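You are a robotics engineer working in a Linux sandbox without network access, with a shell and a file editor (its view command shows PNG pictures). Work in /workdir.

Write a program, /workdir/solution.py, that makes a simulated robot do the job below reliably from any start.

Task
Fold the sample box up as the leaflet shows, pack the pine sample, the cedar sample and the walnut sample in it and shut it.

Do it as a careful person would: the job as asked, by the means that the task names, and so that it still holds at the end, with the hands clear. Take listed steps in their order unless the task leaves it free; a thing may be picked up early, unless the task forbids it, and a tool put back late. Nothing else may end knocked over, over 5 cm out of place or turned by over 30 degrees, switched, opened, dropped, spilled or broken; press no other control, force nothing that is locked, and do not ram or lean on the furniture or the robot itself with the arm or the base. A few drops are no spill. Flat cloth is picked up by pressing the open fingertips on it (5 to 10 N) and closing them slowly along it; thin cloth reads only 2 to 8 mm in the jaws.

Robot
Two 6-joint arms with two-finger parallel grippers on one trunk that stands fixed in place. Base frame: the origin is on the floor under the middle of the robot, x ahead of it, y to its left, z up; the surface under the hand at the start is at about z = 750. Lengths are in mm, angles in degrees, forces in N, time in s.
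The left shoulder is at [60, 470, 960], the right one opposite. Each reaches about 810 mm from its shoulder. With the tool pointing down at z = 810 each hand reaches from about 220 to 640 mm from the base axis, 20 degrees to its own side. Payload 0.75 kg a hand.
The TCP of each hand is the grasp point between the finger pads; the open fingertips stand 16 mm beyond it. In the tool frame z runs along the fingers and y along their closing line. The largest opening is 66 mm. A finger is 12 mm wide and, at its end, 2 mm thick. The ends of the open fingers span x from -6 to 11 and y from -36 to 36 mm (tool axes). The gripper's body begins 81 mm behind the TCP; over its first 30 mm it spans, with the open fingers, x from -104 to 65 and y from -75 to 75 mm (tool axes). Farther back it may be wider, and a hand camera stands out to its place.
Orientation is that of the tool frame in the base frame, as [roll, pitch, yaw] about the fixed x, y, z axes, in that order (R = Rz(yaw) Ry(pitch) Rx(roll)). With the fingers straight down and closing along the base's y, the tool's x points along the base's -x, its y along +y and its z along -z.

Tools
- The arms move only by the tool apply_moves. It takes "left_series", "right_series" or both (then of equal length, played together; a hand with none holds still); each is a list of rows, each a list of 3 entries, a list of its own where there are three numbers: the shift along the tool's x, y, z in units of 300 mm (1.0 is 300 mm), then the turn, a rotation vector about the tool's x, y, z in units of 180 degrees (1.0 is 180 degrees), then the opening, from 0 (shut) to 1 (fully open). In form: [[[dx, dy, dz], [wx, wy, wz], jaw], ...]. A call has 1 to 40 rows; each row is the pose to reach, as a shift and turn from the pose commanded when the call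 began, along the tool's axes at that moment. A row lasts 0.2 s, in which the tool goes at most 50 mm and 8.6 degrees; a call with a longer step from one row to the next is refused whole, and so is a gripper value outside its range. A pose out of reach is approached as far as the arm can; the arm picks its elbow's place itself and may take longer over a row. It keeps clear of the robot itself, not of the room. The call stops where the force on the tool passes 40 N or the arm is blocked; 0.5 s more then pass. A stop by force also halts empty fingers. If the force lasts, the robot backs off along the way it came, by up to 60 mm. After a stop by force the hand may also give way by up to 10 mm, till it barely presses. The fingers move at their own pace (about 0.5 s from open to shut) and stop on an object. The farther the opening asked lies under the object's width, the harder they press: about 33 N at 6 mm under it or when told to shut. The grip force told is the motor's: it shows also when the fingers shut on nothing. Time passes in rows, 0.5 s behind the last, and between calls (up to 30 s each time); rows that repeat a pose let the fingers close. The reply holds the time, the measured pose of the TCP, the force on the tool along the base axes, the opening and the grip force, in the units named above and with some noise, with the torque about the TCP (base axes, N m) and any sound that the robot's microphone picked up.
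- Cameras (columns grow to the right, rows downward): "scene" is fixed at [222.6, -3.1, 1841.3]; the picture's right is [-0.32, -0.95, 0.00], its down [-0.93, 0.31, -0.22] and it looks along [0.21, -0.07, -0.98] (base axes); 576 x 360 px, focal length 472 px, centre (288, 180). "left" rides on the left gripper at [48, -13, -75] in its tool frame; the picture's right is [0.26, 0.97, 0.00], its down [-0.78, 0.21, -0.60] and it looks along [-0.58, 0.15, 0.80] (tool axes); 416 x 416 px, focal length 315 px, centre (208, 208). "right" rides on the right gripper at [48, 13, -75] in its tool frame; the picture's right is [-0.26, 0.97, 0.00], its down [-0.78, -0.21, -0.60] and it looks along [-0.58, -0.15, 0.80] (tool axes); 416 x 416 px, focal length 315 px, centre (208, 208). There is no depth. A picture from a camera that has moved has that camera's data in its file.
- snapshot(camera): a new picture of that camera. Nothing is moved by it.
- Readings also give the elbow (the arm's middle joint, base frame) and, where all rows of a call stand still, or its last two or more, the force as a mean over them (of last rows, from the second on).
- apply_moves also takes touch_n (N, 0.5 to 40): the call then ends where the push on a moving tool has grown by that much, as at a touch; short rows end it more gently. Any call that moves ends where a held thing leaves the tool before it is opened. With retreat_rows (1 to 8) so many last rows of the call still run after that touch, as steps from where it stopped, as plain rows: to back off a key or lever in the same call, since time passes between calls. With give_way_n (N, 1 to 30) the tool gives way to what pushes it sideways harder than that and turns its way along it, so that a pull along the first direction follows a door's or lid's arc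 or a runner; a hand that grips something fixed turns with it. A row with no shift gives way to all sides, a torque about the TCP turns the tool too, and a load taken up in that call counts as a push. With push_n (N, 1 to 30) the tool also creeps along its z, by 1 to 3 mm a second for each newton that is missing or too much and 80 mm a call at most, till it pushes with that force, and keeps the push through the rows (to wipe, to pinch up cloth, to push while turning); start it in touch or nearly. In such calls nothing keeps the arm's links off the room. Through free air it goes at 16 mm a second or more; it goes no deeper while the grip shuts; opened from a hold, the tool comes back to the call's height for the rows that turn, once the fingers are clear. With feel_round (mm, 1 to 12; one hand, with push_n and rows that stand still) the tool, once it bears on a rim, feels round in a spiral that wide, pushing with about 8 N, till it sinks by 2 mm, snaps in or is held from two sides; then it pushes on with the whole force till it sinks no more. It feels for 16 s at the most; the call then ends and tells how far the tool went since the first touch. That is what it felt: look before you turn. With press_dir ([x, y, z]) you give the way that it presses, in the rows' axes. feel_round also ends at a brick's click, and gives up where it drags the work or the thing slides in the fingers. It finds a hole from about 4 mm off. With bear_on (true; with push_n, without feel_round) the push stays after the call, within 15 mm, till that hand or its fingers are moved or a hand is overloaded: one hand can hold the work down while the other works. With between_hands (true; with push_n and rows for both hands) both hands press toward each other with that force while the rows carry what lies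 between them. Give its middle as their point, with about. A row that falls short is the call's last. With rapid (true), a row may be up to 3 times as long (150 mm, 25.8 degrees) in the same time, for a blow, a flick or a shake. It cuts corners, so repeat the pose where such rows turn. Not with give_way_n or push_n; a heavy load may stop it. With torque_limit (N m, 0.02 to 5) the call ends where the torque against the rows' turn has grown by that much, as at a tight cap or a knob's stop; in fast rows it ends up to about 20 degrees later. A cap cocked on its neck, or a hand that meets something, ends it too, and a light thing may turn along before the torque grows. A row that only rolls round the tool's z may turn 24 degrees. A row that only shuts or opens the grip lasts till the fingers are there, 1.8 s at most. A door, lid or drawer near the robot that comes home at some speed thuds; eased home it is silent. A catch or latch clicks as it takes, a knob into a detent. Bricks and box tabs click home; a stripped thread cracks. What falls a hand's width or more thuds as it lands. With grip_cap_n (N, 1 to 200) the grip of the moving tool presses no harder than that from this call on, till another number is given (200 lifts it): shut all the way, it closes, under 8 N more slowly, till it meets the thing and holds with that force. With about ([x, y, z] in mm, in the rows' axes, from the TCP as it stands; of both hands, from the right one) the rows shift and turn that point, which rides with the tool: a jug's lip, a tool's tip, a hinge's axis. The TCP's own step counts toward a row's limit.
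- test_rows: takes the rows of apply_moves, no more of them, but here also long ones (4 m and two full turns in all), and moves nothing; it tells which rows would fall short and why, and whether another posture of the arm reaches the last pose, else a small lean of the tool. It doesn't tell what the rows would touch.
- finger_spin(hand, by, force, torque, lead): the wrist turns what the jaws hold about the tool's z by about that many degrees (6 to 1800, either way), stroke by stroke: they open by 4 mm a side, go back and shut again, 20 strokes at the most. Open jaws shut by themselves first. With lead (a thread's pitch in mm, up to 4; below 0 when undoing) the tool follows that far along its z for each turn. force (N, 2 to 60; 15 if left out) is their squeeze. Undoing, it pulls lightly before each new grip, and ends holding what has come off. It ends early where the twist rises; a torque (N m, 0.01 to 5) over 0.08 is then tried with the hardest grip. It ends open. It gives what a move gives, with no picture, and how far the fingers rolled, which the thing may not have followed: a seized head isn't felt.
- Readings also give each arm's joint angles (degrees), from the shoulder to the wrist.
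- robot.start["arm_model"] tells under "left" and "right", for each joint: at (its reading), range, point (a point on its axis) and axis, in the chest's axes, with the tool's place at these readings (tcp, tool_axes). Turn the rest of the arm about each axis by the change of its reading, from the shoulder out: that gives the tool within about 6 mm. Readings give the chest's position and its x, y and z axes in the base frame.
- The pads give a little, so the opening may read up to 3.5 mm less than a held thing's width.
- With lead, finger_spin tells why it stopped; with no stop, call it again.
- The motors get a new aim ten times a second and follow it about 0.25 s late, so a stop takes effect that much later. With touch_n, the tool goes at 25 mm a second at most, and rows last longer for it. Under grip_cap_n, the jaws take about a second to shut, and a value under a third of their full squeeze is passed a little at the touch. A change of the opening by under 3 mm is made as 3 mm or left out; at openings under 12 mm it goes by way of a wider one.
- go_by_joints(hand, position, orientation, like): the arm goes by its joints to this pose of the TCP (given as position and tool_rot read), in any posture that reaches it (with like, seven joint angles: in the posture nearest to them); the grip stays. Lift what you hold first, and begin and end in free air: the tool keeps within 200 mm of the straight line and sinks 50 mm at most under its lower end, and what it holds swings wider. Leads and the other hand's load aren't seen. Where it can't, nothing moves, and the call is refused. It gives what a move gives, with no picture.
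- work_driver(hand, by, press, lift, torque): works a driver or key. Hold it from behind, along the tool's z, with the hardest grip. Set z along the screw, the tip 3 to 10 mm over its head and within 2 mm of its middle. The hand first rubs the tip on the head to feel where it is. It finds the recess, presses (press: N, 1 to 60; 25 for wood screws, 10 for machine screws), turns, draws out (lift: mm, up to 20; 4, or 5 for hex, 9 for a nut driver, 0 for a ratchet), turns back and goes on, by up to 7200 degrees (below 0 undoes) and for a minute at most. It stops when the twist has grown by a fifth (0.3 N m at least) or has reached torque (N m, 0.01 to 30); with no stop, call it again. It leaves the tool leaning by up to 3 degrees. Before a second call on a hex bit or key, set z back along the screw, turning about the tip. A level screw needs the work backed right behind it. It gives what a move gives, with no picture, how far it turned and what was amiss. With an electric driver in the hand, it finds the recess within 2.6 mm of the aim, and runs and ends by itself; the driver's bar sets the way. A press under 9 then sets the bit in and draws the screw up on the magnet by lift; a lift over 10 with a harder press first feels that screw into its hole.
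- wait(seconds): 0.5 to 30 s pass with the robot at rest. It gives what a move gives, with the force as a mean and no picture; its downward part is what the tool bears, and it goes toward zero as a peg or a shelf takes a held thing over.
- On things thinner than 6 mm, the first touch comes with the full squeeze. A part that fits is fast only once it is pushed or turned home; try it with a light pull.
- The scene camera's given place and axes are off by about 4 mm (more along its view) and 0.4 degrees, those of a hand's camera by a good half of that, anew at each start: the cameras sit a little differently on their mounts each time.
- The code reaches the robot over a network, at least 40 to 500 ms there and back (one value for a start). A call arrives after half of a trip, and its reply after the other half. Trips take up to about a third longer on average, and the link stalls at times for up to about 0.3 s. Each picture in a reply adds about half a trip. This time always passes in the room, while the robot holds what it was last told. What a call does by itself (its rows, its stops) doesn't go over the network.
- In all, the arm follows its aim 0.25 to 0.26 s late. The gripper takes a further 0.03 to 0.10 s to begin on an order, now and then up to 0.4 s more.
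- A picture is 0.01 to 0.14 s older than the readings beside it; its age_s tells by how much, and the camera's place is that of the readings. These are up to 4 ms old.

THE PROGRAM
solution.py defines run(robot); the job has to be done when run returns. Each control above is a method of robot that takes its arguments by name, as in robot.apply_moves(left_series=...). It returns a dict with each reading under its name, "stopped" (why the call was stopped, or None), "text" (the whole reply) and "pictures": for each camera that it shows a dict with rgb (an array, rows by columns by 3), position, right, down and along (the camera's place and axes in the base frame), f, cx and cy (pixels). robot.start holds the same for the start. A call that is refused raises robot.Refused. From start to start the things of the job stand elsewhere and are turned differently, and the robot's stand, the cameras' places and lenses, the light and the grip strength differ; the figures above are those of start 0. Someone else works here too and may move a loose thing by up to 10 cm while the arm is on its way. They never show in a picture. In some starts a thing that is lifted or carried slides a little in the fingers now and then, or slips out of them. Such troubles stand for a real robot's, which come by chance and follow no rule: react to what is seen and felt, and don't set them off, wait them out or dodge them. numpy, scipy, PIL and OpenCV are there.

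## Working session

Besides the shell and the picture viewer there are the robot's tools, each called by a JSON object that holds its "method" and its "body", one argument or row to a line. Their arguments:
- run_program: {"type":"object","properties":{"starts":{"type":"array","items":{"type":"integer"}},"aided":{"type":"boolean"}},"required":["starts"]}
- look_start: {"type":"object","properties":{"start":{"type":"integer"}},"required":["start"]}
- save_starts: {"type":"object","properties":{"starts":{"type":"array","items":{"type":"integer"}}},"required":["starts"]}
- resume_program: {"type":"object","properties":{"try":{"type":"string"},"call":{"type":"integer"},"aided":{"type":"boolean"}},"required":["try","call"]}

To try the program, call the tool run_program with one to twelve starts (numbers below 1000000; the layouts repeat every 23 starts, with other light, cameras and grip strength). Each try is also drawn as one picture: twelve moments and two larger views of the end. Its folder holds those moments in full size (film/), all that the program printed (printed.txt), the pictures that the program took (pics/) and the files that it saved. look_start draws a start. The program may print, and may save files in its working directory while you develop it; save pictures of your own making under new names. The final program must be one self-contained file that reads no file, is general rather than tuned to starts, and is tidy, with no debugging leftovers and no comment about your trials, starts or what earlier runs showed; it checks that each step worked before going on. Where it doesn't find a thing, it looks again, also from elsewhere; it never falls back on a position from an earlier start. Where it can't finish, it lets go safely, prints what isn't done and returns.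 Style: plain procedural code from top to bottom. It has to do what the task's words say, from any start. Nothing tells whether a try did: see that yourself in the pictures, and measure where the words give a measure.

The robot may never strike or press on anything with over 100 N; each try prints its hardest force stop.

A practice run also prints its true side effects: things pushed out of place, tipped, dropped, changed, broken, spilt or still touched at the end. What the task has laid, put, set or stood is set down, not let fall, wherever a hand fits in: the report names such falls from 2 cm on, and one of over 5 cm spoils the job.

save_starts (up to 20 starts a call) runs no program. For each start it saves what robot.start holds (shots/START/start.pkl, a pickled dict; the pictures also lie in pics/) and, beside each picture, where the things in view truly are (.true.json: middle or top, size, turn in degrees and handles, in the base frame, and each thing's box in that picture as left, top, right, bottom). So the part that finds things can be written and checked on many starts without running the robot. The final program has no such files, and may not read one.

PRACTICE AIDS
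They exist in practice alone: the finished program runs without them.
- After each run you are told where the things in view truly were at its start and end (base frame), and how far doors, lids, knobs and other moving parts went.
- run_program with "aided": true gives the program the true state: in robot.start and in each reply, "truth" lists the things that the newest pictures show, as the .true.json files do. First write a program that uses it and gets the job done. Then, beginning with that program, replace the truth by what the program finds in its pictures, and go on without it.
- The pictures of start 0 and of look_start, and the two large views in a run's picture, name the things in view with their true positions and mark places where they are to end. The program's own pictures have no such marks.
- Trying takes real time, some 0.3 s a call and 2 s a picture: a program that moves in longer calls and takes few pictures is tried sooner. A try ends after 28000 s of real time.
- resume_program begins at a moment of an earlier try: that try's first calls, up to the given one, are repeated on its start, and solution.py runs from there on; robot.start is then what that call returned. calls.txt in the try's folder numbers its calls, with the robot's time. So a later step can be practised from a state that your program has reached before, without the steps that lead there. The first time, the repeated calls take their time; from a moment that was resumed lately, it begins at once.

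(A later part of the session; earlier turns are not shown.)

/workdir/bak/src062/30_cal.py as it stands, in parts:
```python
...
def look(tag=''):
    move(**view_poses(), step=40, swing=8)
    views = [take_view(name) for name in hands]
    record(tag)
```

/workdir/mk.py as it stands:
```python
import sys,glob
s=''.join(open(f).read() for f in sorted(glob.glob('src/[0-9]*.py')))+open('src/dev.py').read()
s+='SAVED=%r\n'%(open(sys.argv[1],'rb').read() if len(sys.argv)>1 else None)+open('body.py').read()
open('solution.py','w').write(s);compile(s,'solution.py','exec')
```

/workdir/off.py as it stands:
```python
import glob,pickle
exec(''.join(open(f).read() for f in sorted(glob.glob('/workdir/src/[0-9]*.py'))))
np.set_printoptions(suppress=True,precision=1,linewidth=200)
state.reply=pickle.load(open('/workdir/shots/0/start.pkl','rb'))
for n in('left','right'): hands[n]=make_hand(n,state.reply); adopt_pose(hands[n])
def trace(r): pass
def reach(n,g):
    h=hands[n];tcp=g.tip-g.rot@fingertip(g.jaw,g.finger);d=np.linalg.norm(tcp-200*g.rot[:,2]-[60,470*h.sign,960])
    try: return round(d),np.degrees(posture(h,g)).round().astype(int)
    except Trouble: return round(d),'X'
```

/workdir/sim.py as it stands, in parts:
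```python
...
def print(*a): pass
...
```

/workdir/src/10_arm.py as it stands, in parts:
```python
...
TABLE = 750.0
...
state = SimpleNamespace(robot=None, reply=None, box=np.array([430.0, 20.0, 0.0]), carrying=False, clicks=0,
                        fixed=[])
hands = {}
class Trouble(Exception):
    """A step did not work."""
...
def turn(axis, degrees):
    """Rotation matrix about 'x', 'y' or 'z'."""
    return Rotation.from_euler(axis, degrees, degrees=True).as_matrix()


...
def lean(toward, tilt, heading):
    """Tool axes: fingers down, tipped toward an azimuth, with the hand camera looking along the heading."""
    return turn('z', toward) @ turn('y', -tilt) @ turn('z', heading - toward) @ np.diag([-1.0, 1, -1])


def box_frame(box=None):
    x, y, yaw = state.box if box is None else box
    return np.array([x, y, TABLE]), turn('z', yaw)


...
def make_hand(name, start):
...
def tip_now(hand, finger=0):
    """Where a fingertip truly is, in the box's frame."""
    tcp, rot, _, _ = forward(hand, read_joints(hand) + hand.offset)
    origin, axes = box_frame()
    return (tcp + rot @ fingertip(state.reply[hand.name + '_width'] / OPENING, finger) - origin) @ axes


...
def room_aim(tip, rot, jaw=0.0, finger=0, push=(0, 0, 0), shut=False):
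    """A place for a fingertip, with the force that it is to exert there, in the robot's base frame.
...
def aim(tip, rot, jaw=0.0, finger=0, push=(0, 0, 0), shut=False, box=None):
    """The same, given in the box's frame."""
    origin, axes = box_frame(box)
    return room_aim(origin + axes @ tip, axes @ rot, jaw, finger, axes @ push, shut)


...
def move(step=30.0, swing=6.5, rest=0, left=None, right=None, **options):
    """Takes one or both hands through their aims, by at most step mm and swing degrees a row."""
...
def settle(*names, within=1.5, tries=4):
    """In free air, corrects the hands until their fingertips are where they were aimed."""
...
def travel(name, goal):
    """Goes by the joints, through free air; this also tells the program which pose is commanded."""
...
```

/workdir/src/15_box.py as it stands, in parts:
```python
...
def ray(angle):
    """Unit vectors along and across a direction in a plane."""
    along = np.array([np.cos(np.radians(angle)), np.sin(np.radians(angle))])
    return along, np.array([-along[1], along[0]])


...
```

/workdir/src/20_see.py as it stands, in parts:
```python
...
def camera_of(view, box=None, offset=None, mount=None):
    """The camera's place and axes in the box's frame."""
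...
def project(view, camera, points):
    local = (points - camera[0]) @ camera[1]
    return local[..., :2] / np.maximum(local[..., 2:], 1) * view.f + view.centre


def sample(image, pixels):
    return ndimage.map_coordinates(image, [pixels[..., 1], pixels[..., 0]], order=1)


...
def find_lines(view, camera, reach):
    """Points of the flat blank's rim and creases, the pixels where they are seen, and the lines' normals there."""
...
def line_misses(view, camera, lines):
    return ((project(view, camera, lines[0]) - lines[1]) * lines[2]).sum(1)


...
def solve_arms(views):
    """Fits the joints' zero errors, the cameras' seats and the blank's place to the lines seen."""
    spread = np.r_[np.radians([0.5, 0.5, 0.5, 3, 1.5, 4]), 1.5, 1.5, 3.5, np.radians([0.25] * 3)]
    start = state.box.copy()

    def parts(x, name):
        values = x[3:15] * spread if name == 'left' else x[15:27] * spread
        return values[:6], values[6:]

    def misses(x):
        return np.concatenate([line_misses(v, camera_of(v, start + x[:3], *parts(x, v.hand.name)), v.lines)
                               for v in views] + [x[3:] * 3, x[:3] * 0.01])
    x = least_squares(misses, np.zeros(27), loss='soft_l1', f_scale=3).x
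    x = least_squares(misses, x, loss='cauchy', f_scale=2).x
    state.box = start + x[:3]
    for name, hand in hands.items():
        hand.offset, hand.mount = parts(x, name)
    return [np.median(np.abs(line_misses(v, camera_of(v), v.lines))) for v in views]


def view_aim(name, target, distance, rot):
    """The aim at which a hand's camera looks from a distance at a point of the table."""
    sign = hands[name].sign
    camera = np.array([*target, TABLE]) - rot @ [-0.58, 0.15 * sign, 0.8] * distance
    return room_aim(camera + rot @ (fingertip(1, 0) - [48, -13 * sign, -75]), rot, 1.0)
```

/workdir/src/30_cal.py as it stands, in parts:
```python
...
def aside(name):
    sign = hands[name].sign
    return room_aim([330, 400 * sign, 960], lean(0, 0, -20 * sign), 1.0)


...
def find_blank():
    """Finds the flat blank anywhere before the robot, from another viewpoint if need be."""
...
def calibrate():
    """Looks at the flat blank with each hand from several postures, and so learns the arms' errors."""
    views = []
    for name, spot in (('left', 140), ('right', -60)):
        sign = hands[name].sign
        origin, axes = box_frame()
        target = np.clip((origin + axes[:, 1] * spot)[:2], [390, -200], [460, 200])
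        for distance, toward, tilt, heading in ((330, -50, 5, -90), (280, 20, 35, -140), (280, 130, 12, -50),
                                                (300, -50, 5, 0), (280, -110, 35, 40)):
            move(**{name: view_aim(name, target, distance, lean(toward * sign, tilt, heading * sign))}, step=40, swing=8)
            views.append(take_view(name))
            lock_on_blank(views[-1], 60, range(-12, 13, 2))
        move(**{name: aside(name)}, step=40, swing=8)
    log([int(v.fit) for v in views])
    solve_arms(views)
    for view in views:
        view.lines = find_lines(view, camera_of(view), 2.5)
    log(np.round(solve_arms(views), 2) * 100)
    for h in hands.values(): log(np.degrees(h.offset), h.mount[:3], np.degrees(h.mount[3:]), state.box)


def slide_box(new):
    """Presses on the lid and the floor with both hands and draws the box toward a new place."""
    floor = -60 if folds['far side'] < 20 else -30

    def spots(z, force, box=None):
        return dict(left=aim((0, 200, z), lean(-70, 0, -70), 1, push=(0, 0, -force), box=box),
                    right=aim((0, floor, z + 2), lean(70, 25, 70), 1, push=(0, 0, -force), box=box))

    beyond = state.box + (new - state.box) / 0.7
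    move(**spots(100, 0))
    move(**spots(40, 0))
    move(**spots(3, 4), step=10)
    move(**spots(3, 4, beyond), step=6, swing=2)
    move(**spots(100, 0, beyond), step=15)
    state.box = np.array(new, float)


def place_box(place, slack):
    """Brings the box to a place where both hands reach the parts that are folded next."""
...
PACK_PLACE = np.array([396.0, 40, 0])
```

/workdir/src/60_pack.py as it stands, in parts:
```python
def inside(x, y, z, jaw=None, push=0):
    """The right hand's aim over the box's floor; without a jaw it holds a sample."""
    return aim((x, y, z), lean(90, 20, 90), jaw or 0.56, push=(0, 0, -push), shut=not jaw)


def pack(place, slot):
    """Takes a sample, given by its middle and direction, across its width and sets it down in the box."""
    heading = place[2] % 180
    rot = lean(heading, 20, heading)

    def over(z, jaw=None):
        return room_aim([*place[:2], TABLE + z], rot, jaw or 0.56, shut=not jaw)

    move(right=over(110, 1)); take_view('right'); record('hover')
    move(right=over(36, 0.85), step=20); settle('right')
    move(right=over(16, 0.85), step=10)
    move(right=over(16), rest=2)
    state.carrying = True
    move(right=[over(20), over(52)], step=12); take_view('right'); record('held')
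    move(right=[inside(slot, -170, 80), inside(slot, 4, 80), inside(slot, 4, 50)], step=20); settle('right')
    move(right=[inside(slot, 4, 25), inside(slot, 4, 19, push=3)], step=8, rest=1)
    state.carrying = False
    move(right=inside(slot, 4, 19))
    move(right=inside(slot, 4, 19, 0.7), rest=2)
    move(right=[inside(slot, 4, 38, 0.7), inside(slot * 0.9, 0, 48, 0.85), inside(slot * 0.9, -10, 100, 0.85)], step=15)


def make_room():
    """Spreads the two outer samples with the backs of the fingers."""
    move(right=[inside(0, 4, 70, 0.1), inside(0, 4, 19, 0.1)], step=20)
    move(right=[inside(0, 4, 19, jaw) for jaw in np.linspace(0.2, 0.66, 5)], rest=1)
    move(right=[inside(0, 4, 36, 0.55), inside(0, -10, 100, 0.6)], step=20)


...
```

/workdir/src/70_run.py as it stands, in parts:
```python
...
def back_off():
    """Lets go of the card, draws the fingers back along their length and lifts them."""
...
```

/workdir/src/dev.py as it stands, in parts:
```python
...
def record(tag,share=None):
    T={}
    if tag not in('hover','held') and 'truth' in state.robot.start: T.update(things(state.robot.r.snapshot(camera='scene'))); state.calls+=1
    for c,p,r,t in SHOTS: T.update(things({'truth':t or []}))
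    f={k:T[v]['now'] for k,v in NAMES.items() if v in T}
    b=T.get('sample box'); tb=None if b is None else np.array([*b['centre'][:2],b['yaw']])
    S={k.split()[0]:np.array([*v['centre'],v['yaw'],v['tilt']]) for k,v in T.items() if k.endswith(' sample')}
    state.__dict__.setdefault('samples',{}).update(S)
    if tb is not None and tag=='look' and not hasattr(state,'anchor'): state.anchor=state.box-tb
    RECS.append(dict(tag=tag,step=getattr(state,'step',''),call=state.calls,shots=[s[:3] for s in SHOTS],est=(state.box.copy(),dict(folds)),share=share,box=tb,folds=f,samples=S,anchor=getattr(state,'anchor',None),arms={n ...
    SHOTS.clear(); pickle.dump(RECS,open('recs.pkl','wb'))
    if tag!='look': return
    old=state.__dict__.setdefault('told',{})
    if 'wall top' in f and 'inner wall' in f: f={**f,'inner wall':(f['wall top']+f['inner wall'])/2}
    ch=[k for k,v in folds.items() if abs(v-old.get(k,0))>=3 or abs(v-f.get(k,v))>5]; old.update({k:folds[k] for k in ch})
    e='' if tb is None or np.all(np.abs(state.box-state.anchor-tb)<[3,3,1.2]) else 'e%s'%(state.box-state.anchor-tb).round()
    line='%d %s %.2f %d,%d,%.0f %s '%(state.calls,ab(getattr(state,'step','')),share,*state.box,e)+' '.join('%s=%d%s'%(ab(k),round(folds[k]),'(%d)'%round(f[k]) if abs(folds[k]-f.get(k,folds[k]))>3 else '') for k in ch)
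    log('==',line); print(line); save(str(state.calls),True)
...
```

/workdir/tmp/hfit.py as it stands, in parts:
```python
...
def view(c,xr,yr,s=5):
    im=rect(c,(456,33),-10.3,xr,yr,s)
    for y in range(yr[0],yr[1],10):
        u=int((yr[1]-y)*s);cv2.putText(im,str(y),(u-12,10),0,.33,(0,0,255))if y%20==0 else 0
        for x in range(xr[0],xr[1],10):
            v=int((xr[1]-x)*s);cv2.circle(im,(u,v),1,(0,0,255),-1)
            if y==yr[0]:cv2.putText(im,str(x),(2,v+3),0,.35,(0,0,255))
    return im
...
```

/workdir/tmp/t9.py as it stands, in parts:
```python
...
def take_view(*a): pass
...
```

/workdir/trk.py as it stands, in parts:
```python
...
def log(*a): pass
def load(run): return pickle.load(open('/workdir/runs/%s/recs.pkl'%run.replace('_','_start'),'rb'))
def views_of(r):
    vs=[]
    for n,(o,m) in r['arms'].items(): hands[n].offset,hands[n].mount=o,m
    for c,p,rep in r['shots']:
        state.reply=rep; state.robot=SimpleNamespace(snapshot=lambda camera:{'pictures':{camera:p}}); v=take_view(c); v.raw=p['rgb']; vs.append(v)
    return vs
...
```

View /workdir/tmp/a.png

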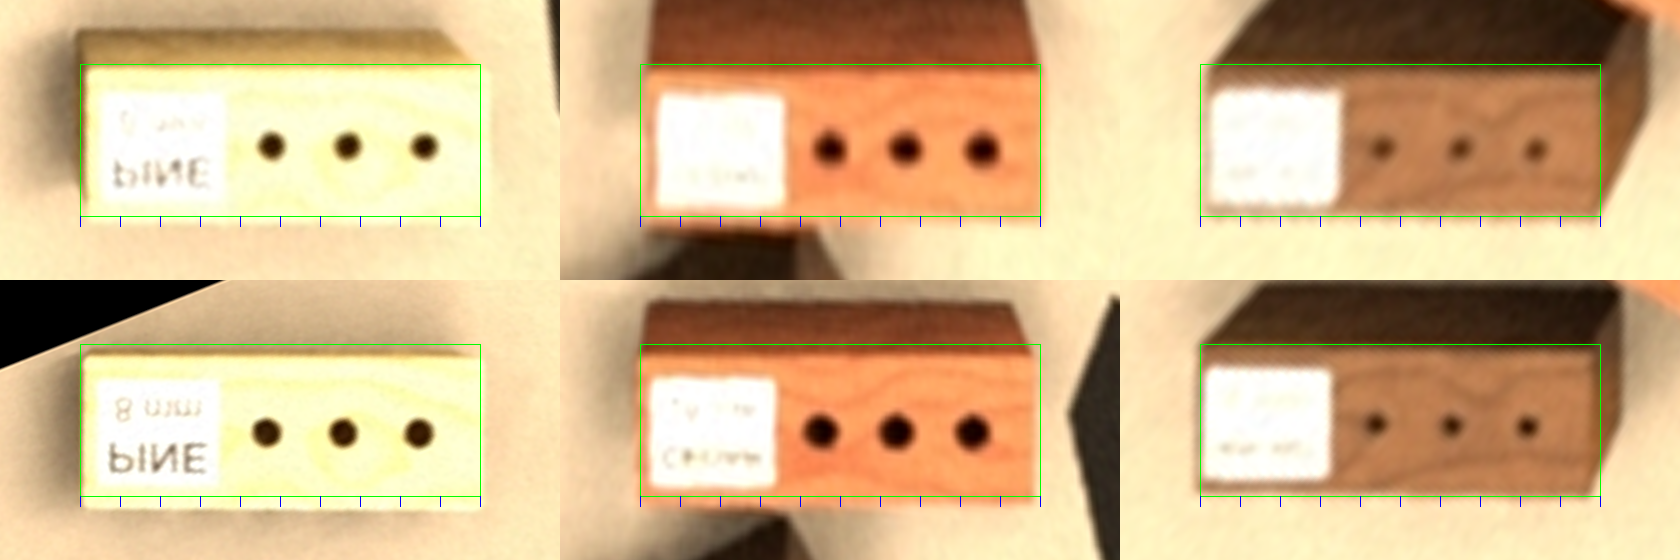

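```bash
cd /workdir
cat > src/55_find.py <<'E'


# ---------------------------------------------------------------- pictures of the samples

def samples_in(view, height=26.0):
    """The samples that a view shows, each known by its row of three holes and its label, with its top at this height."""
    xs, ys = np.arange(200, 740.0), np.arange(-520, 220.0)
    camera = camera_of(view, (0, 0, 0))
    pixels = project(view, camera, np.stack([*np.meshgrid(xs, ys), np.full((len(ys), len(xs)), height)], -1))
    top = np.log(cv2.remap(np.float32(view.rgb), np.float32(pixels), None, cv2.INTER_LINEAR) + 1)
    light = cv2.GaussianBlur(top.mean(2), (0, 0), 1.5)
    ring = np.uint8(np.abs(np.hypot(*np.meshgrid(*[np.arange(-9, 10)] * 2)) - 8.5) < 0.5)
    depth = cv2.erode(light, ring) - light
    centred = cv2.GaussianBlur(np.maximum(depth, 0), (0, 0), 2)
    rows, columns = np.nonzero((centred == cv2.dilate(centred, np.ones((9, 9)))) & (depth > 0.1))
    holes, found = np.c_[columns, rows].astype(float), []
    for a in holes:
        for b in holes[np.abs(np.linalg.norm(holes - a, axis=1) - 39) < 8]:
            if np.linalg.norm(holes - (a + b) / 2, axis=1).min() > 2.2:
                continue
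            along = (b - a) / 38

            def colour(us, vs):
                spots = np.array([a + along * (u + 3) + along[::-1] * [-v, v] for u in us for v in vs])
                return np.median([sample(top[..., k], spots) for k in range(3)], axis=1)

            wood, label = colour(range(-8, 44, 4), (-13, -10, 10, 13)), colour(range(-42, -19, 3), (-10, -5, 0, 5, 10))
            middle = a + 3 * along + [xs[0], ys[0]]
            scale = np.linalg.norm(along)
            found.append(SimpleNamespace(place=middle, yaw=np.degrees(np.arctan2(along[1], along[0])), tone=wood - label,
                                         scale=scale, depth=sample(depth, np.array([a, (a + b) / 2, b])).min()))
    return found
E
cat > tmp/v4.py <<'E'
exec(open('trk.py').read())
import json
np.set_printoptions(precision=2)
rows=[]
for s in range(23):
    d=pickle.load(open('shots/%d/start.pkl'%s,'rb')); state.reply=d
    for n in('left','right'): hands[n]=make_hand(n,d)
    T={}
    for f in glob.glob('shots/%d/pics/*.true.json'%s):
        t=json.load(open(f)); t=t['things'] if isinstance(t,dict) else t
        for x in t:
            if x['name'].endswith(' sample'): T[x['name'][:4]]=x
    state.robot=SimpleNamespace(snapshot=lambda camera:d)
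    for n in hands:
      v=take_view(n); t0=time.time()
      for f in samples_in(v):
        k=min(T,key=lambda k:np.linalg.norm(T[k]['centre'][:2]-f.place)); e=f.place-T[k]['centre'][:2]
        if abs((f.yaw-T[k]['yaw']+180)%360-180)>20 or np.linalg.norm(e)>45: k='x'
        rows.append((k,s,n[0],f.tone,round(f.tone[0]-f.tone[2],2),round(f.scale,2),round(float(f.depth),2)))
print(time.time()-t0)
for k in('pine','ceda','waln','x'):
    a=np.array([[*r[3],*r[4:],r[3][0]-r[3][1]] for r in rows if r[0]==k]); print(k,len(a),a.min(0),np.median(a,0),a.max(0),[r[1] for r in rows if r[0]==k] if k!='x' else '')
for r in rows:
    if r[0]=='x' and r[4]>0.1: print(r)
E
python3 tmp/v4.py
```

```text
0.03182673454284668
pine 10 [ 0.03 -0.05 -0.31  0.32  0.97  1.14  0.08] [ 0.07 -0.02 -0.27  0.34  1.    1.67  0.08] [ 0.2   0.11 -0.12  0.37  1.03  2.11  0.11] [4, 5, 8, 10, 13, 14, 17, 18, 19, 22]
ceda 21 [-0.3  -0.81 -1.1   0.67  0.98  0.39  0.44] [-0.21 -0.72 -1.01  0.79  1.    1.75  0.51] [1.34 0.89 0.67 0.84 1.06 2.08 0.56] [0, 1, 3, 4, 5, 6, 7, 8, 10, 11, 12, 13, 14, 15, 16, 17, 18, 19, 20, 21, 22]
waln 17 [-0.75 -1.03 -1.28  0.41  0.97  0.28  0.26] [-0.67 -0.97 -1.23  0.55  1.02  0.5   0.3 ] [0.86 0.6  0.43 0.63 1.05 0.77 0.35] [0, 1, 4, 6, 7, 8, 10, 12, 13, 14, 16, 17, 18, 19, 20, 21, 22]
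x 50 [-0.44 -0.7  -0.9   0.2   0.82  0.12  0.02] [ 0.09 -0.36 -0.57  0.46  1.    1.45  0.26] [0.36 0.32 0.11 0.7  1.06 2.11 0.46] 
('x', 0, 'r', array([-0.42, -0.66, -0.86], dtype=float32), np.float32(0.44), np.float64(0.98), 0.5)
('x', 0, 'r', array([ 0.36, -0.11, -0.34], dtype=float32), np.float32(0.69), np.float64(0.98), 1.76)
('x', 1, 'r', array([ 0.3 , -0.15, -0.39], dtype=float32), np.float32(0.69), np.float64(0.98), 2.08)
('x', 1, 'r', array([-0.27, -0.52, -0.71], dtype=float32), np.float32(0.44), np.float64(0.99), 0.75)
('x', 3, 'r', array([ 0.12, -0.33, -0.57], dtype=float32), np.float32(0.69), np.float64(1.0), 1.94)
('x', 4, 'r', array([ 0.08, -0.38, -0.62], dtype=float32), np.float32(0.7), np.float64(1.04), 1.56)
('x', 4, 'r', array([-0.37, -0.63, -0.83], dtype=float32), np.float32(0.46), np.float64(1.05), 0.33)
('x', 4, 'r', array([0.36, 0.32, 0.09], dtype=float32), np.float32(0.26), np.float64(1.0), 1.58)
('x', 5, 'r', array([0.29, 0.25, 0.06], dtype=float32), np.float32(0.23), np.float64(0.98), 1.67)
('x', 5, 'r', array([ 0.08, -0.37, -0.6 ], dtype=float32), np.float32(0.68), np.float64(1.0), 0.98)
('x', 6, 'r', array([ 0.07, -0.39, -0.63], dtype=float32), np.float32(0.7), np.float64(1.0), 2.02)
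('x', 6, 'r', array([-0.34, -0.6 , -0.8 ], dtype=float32), np.float32(0.46), np.float64(0.99), 0.67)
('x', 7, 'r', array([-0.44, -0.7 , -0.9 ], dtype=float32), np.float32(0.46), np.float64(1.02), 0.64)
('x', 7, 'r', array([ 0.12, -0.33, -0.56], dtype=float32), np.float32(0.68), np.float64(1.01), 2.04)
('x', 8, 'r', array([0.3 , 0.28, 0.1 ], dtype=float32), np.float32(0.2), np.float64(1.0), 1.72)
('x', 8, 'r', array([ 0.13, -0.31, -0.55], dtype=float32), np.float32(0.68), np.float64(1.01), 1.75)
('x', 8, 'r', array([-0.36, -0.63, -0.84], dtype=float32), np.float32(0.48), np.float64(1.03), 0.5)
('x', 10, 'r', array([ 0.1 , -0.35, -0.57], dtype=float32), np.float32(0.67), np.float64(1.0), 2.07)
('x', 10, 'r', array([-0.42, -0.68, -0.86], dtype=float32), np.float32(0.44), np.float64(1.04), 0.59)
('x', 10, 'r', array([0.34, 0.3 , 0.08], dtype=float32), np.float32(0.27), np.float64(1.0), 2.11)
('x', 11, 'r', array([ 0.19, -0.26, -0.49], dtype=float32), np.float32(0.69), np.float64(1.02), 1.83)
('x', 12, 'r', array([-0.35, -0.61, -0.78], dtype=float32), np.float32(0.43), np.float64(1.02), 0.77)
('x', 12, 'r', array([ 0.09, -0.37, -0.59], dtype=float32), np.float32(0.68), np.float64(1.02), 2.08)
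('x', 13, 'r', array([0.33, 0.28, 0.07], dtype=float32), np.float32(0.26), np.float64(1.0), 1.96)
('x', 13, 'r', array([-0.3 , -0.56, -0.74], dtype=float32), np.float32(0.44), np.float64(1.03), 0.61)
('x', 13, 'r', array([ 0.17, -0.27, -0.49], dtype=float32), np.float32(0.66), np.float64(1.03), 1.73)
('x', 14, 'l', array([-0.2 , -0.31, -0.47], dtype=float32), np.float32(0.27), np.float64(0.82), 0.12)
('x', 14, 'l', array([-0.25, -0.36, -0.52], dtype=float32), np.float32(0.28), np.float64(0.82), 0.12)
('x', 14, 'r', array([0.28, 0.25, 0.05], dtype=float32), np.float32(0.23), np.float64(0.97), 1.14)
('x', 14, 'r', array([ 0.06, -0.39, -0.62], dtype=float32), np.float32(0.68), np.float64(0.99), 1.36)
('x', 14, 'r', array([-0.32, -0.58, -0.78], dtype=float32), np.float32(0.45), np.float64(0.98), 0.28)
('x', 15, 'r', array([ 0.14, -0.31, -0.53], dtype=float32), np.float32(0.67), np.float64(1.0), 1.67)
('x', 16, 'r', array([-0.38, -0.65, -0.86], dtype=float32), np.float32(0.47), np.float64(1.04), 0.48)
('x', 16, 'r', array([ 0.07, -0.39, -0.63], dtype=float32), np.float32(0.7), np.float64(1.02), 0.39)
('x', 17, 'r', array([-0.41, -0.67, -0.86], dtype=float32), np.float32(0.45), np.float64(1.04), 0.63)
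('x', 17, 'r', array([0.31, 0.27, 0.06], dtype=float32), np.float32(0.24), np.float64(1.03), 1.67)
('x', 17, 'r', array([ 0.14, -0.3 , -0.52], dtype=float32), np.float32(0.66), np.float64(1.0), 1.86)
('x', 18, 'r', array([ 0.1 , -0.35, -0.58], dtype=float32), np.float32(0.68), np.float64(1.06), 1.26)
('x', 18, 'r', array([-0.36, -0.62, -0.82], dtype=float32), np.float32(0.46), np.float64(1.03), 0.31)
('x', 18, 'r', array([0.36, 0.31, 0.1 ], dtype=float32), np.float32(0.25), np.float64(0.97), 1.2)
('x', 19, 'r', array([ 0.14, -0.31, -0.54], dtype=float32), np.float32(0.68), np.float64(1.0), 1.86)
('x', 19, 'r', array([0.35, 0.31, 0.11], dtype=float32), np.float32(0.24), np.float64(1.0), 1.78)
('x', 19, 'r', array([-0.39, -0.65, -0.84], dtype=float32), np.float32(0.45), np.float64(1.03), 0.75)
('x', 20, 'r', array([-0.13, -0.39, -0.55], dtype=float32), np.float32(0.42), np.float64(1.0), 0.47)
('x', 20, 'r', array([ 0.18, -0.27, -0.48], dtype=float32), np.float32(0.66), np.float64(1.0), 1.68)
('x', 21, 'r', array([-0.42, -0.68, -0.87], dtype=float32), np.float32(0.45), np.float64(0.97), 0.35)
('x', 21, 'r', array([ 0.13, -0.32, -0.53], dtype=float32), np.float32(0.66), np.float64(0.98), 1.58)
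('x', 22, 'r', array([0.3 , 0.25, 0.04], dtype=float32), np.float32(0.26), np.float64(0.99), 1.65)
('x', 22, 'r', array([ 0.02, -0.44, -0.67], dtype=float32), np.float32(0.69), np.float64(0.99), 1.53)
('x', 22, 'r', array([-0.39, -0.64, -0.82], dtype=float32), np.float32(0.43), np.float64(1.0), 0.5)
```

```bash
cd /workdir; cat > src/55_find.py <<'E'


# ---------------------------------------------------------------- pictures of the samples

def samples_in(view, height=26.0):
    """The samples that a view shows, each known by its row of three holes and its label, with its top at this height."""
    xs, ys = np.arange(200, 740.0), np.arange(-520, 220.0)
    camera = camera_of(view, (0, 0, 0))
    pixels = project(view, camera, np.stack([*np.meshgrid(xs, ys), np.full((len(ys), len(xs)), height)], -1))
    top = np.log(cv2.remap(np.float32(view.rgb), np.float32(pixels), None, cv2.INTER_LINEAR) + 1)
    light = cv2.GaussianBlur(top.mean(2), (0, 0), 1.5)
    ring = np.uint8(np.abs(np.hypot(*np.meshgrid(*[np.arange(-9, 10)] * 2)) - 8.5) < 0.5)
    depth = cv2.erode(light, ring) - light
    centred = cv2.GaussianBlur(np.maximum(depth, 0), (0, 0), 2)
    holes = np.argwhere((centred == cv2.dilate(centred, np.ones((9, 9)))) & (depth > 0.1))[:, ::-1].astype(float)
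    found = []
    for first in holes:
        for last in holes[np.abs(np.linalg.norm(holes - first, axis=1) - 39) < 8]:
            if np.linalg.norm(holes - (first + last) / 2, axis=1).min() > 2.2:
                continue
            along = (last - first) / 38

            def colours(lengthwise, across):
                spots = np.array([first + along * (u + 3) + along[::-1] * [-v, v] for u in lengthwise for v in across])
                return np.array([sample(top[..., k], spots) for k in range(3)]).T

            wood = np.median(colours(range(-6, 40, 3), (-13, -10, 10, 13)), axis=0)
            label = np.median(colours(range(-42, -19, 3), range(-10, 11, 5)), axis=0) - wood
            border = np.median(colours(range(-46, -19, 3), (-16.5, 16.5)), axis=0) - wood
            hole = np.sum(1 - np.exp(colours(range(10, 23), range(-6, 7))[:, 0] - wood[0]))
            found.append(SimpleNamespace(
                place=first + 3 * along + [xs[0], ys[0]], yaw=np.degrees(np.arctan2(along[1], along[0])), label=label,
                scale=np.linalg.norm(along), score=label[2] - label[0] - 2 * abs(border[2] - border[0]), hole=hole, border=border))
    return found
E
cat > tmp/v4.py <<'E'
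exec(open('trk.py').read())
import json
np.set_printoptions(precision=2)
rows=[]
def add(v,T,tag,tol=45):
    for f in samples_in(v):
        k=min(T,key=lambda k:np.linalg.norm(T[k][:2]-f.place)); e=f.place-T[k][:2]
        if abs((f.yaw-T[k][3]+180)%360-180)>20 or np.linalg.norm(e)>tol: k='x'
        rows.append((k[:4],tag,f.score,f.label[1]-f.label[0],f.label[0],f.hole,f.scale,np.linalg.norm(f.border)))
        if tol<45 and k!='x': print(tag,k,e,round((f.yaw-T[k][3]+180)%360-180,1),np.array(rows[-1][2:]))
for s in range(23):
    d=pickle.load(open('shots/%d/start.pkl'%s,'rb')); state.reply=d
    for n in('left','right'): hands[n]=make_hand(n,d)
    T={}
    for f in glob.glob('shots/%d/pics/*.true.json'%s):
        t=json.load(open(f)); t=t['things'] if isinstance(t,dict) else t
        for x in t:
            if x['name'].endswith(' sample'): T[x['name'][:4]]=np.array([*x['centre'],x['yaw']])
    state.robot=SimpleNamespace(snapshot=lambda camera:d)
    for n in hands: add(take_view(n),T,s)
for k in('pine','ceda','waln','x'):
    a=np.array([r[2:] for r in rows if r[0]==k]); print(k,len(a),a.min(0),np.median(a,0),a.max(0))
print([(r[0],r[1],round(float(r[2]),2),round(float(r[4]),2)) for r in rows if (r[0]=='x')!=(r[2]<0.1)])
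rows=[]
state.reply=pickle.load(open('shots/9/start.pkl','rb'))
for n in('left','right'): hands[n]=make_hand(n,state.reply)
for r in load('071_9'):
    if r['call']<440: continue
    for v in views_of(r): add(v,r['samples'],r['tag']+str(r['call'])+v.hand.name[0],44)
print([(r[1],round(float(r[2]),2)) for r in rows if r[0]=='x' and r[2]>0])
E
python3 tmp/v4.py
```

```text
pine 10 [-0.6   0.08 -0.2  35.81  0.97  0.04] [ 0.22  0.09 -0.07 40.06  1.    0.07] [ 0.25  0.11 -0.03 46.19  1.03  4.67]
ceda 21 [-0.16  0.44 -1.35 45.82  0.98  0.04] [ 0.51  0.51  0.21 56.87  1.    0.12] [ 0.7   0.56  0.3  69.39  1.06  0.94]
waln 17 [-0.49  0.25 -0.86 13.74  0.97  0.05] [ 0.14  0.3   0.67 18.08  1.02  0.32] [ 0.47  0.35  0.75 22.95  1.05  1.22]
x 50 [-0.72  0.02 -0.36 13.61  0.82  0.32] [-0.47  0.26 -0.09 40.74  1.    0.74] [-0.24  0.46  0.45 69.2   1.06  1.25]
[('waln', 1, -0.4, -0.63), ('waln', 4, 0.03, 0.69), ('ceda', 5, -0.12, -1.3), ('ceda', 13, -0.16, -1.35), ('waln', 14, -0.01, 0.61), ('waln', 16, -0.49, -0.86), ('waln', 18, -0.09, 0.67), ('pine', 18, -0.6, -0.2), ('waln', 20, -0.44, -0.86)]
samples441r cedar [3. 1.] 0.0 [ 0.29  0.44  0.   34.53  1.    0.23]
samples441r pine [2.34 1.32] -0.4 [ 0.14 -0.   -0.   22.03  1.    0.02]
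samples441r walnut [3.58 1.32] 1.1 [ 0.    0.38  0.28 12.72  1.01  0.58]
samples441r cedar [4. 3.] 0.0 [ 0.58  0.44  0.   46.8   1.    0.13]
samples441r pine [3.34 3.32] -0.4 [ 0.22 -0.01 -0.01 27.07  1.    0.  ]
samples441r walnut [3.58 3.32] 1.1 [ 0.14  0.39  0.31 15.67  1.01  0.43]
look463l cedar [3.92 0.  ] -1.5 [ 0.15  0.49  0.03 43.56  1.    0.3 ]
look463l walnut [3.58 2.24] 1.8 [ 0.3   0.35  0.38 15.88  1.04  0.13]
look463l pine [ 2. -1.] 0.0 [ 0.26  0.12 -0.19 43.53  1.    0.08]
look463r pine [0.   4.92] 0.0 [ 0.24  0.03 -0.03 20.91  1.03  0.1 ]
hover465r walnut [0.66 1.39] 1.7 [ 0.3   0.27 -0.33 21.92  0.98  0.18]
look483l walnut [3.58 2.32] 1.1 [ 0.21  0.35  0.37 15.93  1.01  0.2 ]
look483l cedar [ 1.08 -1.08] 1.5 [ 0.57  0.54  0.08 56.65  1.03  0.2 ]
look483l pine [ 2. -1.] 0.0 [ 0.19  0.11 -0.18 41.56  1.    0.08]
look483r cedar [-0.08  4.92] -1.5 [ 0.46  0.55  0.06 41.16  1.03  0.15]
look483r pine [0.   4.92] 0.0 [ 0.24  0.02 -0.02 19.2   1.03  0.08]
look490l walnut [3.58 1.32] 1.1 [ 0.25  0.36  0.39 19.01  1.01  0.16]
look490l cedar [ 1.76 -1.08] -0.4 [ 0.42  0.51  0.18 54.06  1.03  0.14]
look490l pine [3.16 0.  ] 0.0 [ 0.16  0.13 -0.16 41.39  1.    0.12]
look490r cedar [-1.16  4.  ] 1.0 [ 0.48  0.57  0.1  35.64  1.    0.13]
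look490r pine [0.16 5.  ] 0.0 [ 0.25  0.03 -0.05 20.65  1.    0.07]
look512l walnut [ 2.   -0.08] 0.0 [ 0.5   0.38  0.48 23.05  1.03  0.28]
look512l cedar [ 0.84 -1.  ] 1.0 [ 0.53  0.56  0.06 57.42  1.    0.12]
look512l pine [ 2.24 -0.08] 0.4 [ 0.2   0.11 -0.14 38.99  1.03  0.13]
look512r walnut [0.   5.92] 0.0 [ 0.32  0.37  0.56 17.57  1.03  0.12]
look512r cedar [-0.24  5.  ] -0.5 [ 0.25  0.52  0.18 36.06  1.    0.23]
look512r pine [0.24 5.  ] 0.5 [ 0.27  0.09 -0.06 20.13  1.    0.07]
[]
```

```bash
cd /workdir; python3 - <<'E'
s=open('src/55_find.py').read()
a=s.index("            found.append(SimpleNamespace(")
s=s[:a]+'''            found.append(SimpleNamespace(
                place=first + 3 * along + [xs[0], ys[0]], yaw=np.degrees(np.arctan2(along[1], along[0])),
                scale=np.linalg.norm(along), wood='pine' if label[1] - label[0] < 0.18 else 'cedar' if hole > 29 else 'walnut',
                labelled=label[0] > -0.4 and label[2] - label[0] > max(0.15, 2 * abs(border[2] - border[0]) - 0.1)))
    return found


def find_sample(wood):
    """Looks for a sample on the table and in the box, from one viewpoint after another."""
    x, y, _ = state.box
    for target, heading in (((490, -270), 20), ((380, -270), 20), ((x, y - 20), 80), ((500, -160), 40), ((520, -380), 0),
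                            ((350, -380), 0), ((330, -150), 60), ((600, -260), 0), ((x, y - 130), 0)):
        move(right=view_aim('right', target, 380, lean(0, 0, heading)), step=40, swing=8)
        for piece in samples_in(take_view('right')):
            if piece.labelled and piece.wood == wood:
                return piece
    raise Trouble('the %s sample was not found' % wood)


def see_close(piece, height):
    """The sample that lies or hangs about where the given one should, under the right hand's camera."""
    for seen in samples_in(take_view('right'), height):
        if np.linalg.norm(seen.place - piece.place) < 40 and np.cos(np.radians(seen.yaw - piece.yaw)) > 0.8:
            return seen
    raise Trouble('the %s sample is not where it should be' % piece.wood)
'''
s=s.replace('''    """The samples that a view shows, each known by its row of three holes and its label, with its top at this height."""''','''    """The rows of three holes that a view shows at this height; a row that a label begins is a sample's top."""''')
open('src/55_find.py','w').write(s)

s=open('src/60_pack.py').read()
a=s.index('def pack('); b=s.index('def make_room')
s=s[:a]+'''def sample_grip(piece, z, jaw=None, back=0):
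    """The right hand's aim for taking a sample across its width; far out, the hand leans to gain reach."""
    heading = (piece.yaw + 40) % 180 - 40
    rot = turn('y', -np.clip((piece.place[0] - 620) / 4, 0, 16)) @ lean(heading, 20, heading)
    return room_aim([*piece.place - ray(heading)[0] * back, TABLE + z], rot, jaw or 0.56, shut=not jaw)


def take_sample(wood):
    """Finds a sample, looks again from close above it and grips it. Gives the sample and the height on which it lay."""
    piece = find_sample(wood)
    record('found')
    move(right=[sample_grip(piece, 130, 0.9, 50), sample_grip(piece, 46, 0.9, 25)], step=25)
    settle('right')
    piece = see_close(piece, 26)
    record('close'); log('close', piece)
    move(right=sample_grip(piece, 36, 0.85), step=15)
    settle('right')
    move(right=sample_grip(piece, 15, 0.85), step=10)
    move(right=sample_grip(piece, 15), rest=2)
    if not 33 < state.reply['right_width'] < 40:
        raise Trouble('the %s sample was missed' % wood)
    return piece


def held_offset(piece):
    """How far the held sample's middle is from the fingertips, in the box's frame."""
    origin, axes = box_frame()
    tip = tip_now(hands['right'])
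    heading = np.degrees(np.arctan2(-hands['right'].aim.rot[1, 0], -hands['right'].aim.rot[0, 0]))
    flipped = (piece.yaw + 40) % 360 > 180
    expected = SimpleNamespace(place=(origin + axes @ tip)[:2], yaw=heading + 180 * flipped, wood=piece.wood)
    try: seen = see_close(expected, tip[2] + 11)  # dev
    finally: record('held')  # dev
    log('held', seen.place - expected.place, seen.scale, seen.yaw - expected.yaw)
    return (seen.place - expected.place) @ axes[:2, :2]


def pack(wood, slot):
    """Takes a sample and sets it down lengthwise in the box, slot mm beyond the middle."""
    piece = take_sample(wood)
    state.carrying = True
    move(right=[sample_grip(piece, 19), sample_grip(piece, 52)], step=12)
    held_offset(piece)
    move(right=[inside(slot, -170, 84), inside(slot, 4, 84)], step=20)
    y = 4 - held_offset(piece)[1]
    move(right=inside(slot, y, 50), step=20)
    settle('right')
    move(right=[inside(slot, y, 25), inside(slot, y, 18, push=3)], step=8, rest=1)
    state.carrying = False
    move(right=inside(slot, y, 18))
    move(right=inside(slot, y, 18, 0.7), rest=2)
    move(right=[inside(slot, y, 38, 0.7), inside(slot * 0.9, y - 4, 48, 0.85), inside(slot * 0.9, -10, 100, 0.85)], step=15)


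'''+s[b:]
open('src/60_pack.py','w').write(s)

s=open('src/30_cal.py').read()
a=s.index("    log([int(v.fit)"); b=s.index('def slide_box')
s=s[:a]+'''    log([int(v.fit) for v in views])
    solve_arms(views)
    for view in views:
        view.lines = find_lines(view, camera_of(view), 2.5)
    solve_arms(views)
    shares = [np.sum(np.abs(line_misses(v, camera_of(v), v.lines)) < 1.5) / max(v.fit, 50) for v in views]
    log('calibration', np.round(shares, 2) * 100)
    log([(np.degrees(h.offset), h.mount[:3], np.degrees(h.mount[3:])) for h in hands.values()], state.box)
    return min(shares) > 0.5


'''+s[b:]
open('src/30_cal.py','w').write(s)
s=open('src/20_see.py').read()
s=s.replace("    return [np.median(np.abs(line_misses(v, camera_of(v), v.lines))) for v in views]\n","")
open('src/20_see.py','w').write(s)
s=open('src/dev.py').read()
s=s.replace("if tag not in('hover','held') and","if tag not in('close','held','found') and")
open('src/dev.py','w').write(s)
E
cat > body.py <<'E'
def job():
    for n in hands: travel(n,aside(n))
    find_blank(); print('cal',calibrate()); look(); place_box(PACK_PLACE,[15,15,5])
    move(left=aside('left'))
    for k,slot in(('pine',55),('cedar',-55),('walnut',0)):
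        state.step=k
        for i in range(3):
            try: pack(k,slot); break
            except Trouble as t:
                print(state.calls,k,t); state.carrying=False; back_off()
    look()
E
python3 mk.py; sed -n 60,70p src/dev.py; cat p.sh
```

```text
    ch={k:v for k,v in sorted(new.items()) if abs(v-old.get(k,0))>=2}; old.update(ch)
    print('  T',*[int(c) for c in b.get('centre',[])],b.get('yaw'),b.get('tilt'),' '.join('%s=%d'%kv for kv in ch.items()))
    return T
def save(tag,quiet=False):
    pickle.dump(({k:v for k,v in vars(state).items() if k not in('robot','reply')}|{'folds':folds},hands),open('state_%s.pkl'%tag,'wb'))
    if not quiet: print('SAVED',tag,'call',state.calls)
def begin(robot):
    state.robot=Wrap(robot); state.reply=robot.start
    if SAVED:
        s,h=pickle.loads(SAVED); vars(state).update(s); hands.update(h); state.verbose=True; folds.update({k:v for k,v in s.get('folds',{}).items() if k in folds})
        for x in hands.values(): vars(x.aim).setdefault('shut',False)
#!/bin/bash
cat $(ls -d /workdir/runs/* | tail -1)/printed.txt | head -${1:-200}
```

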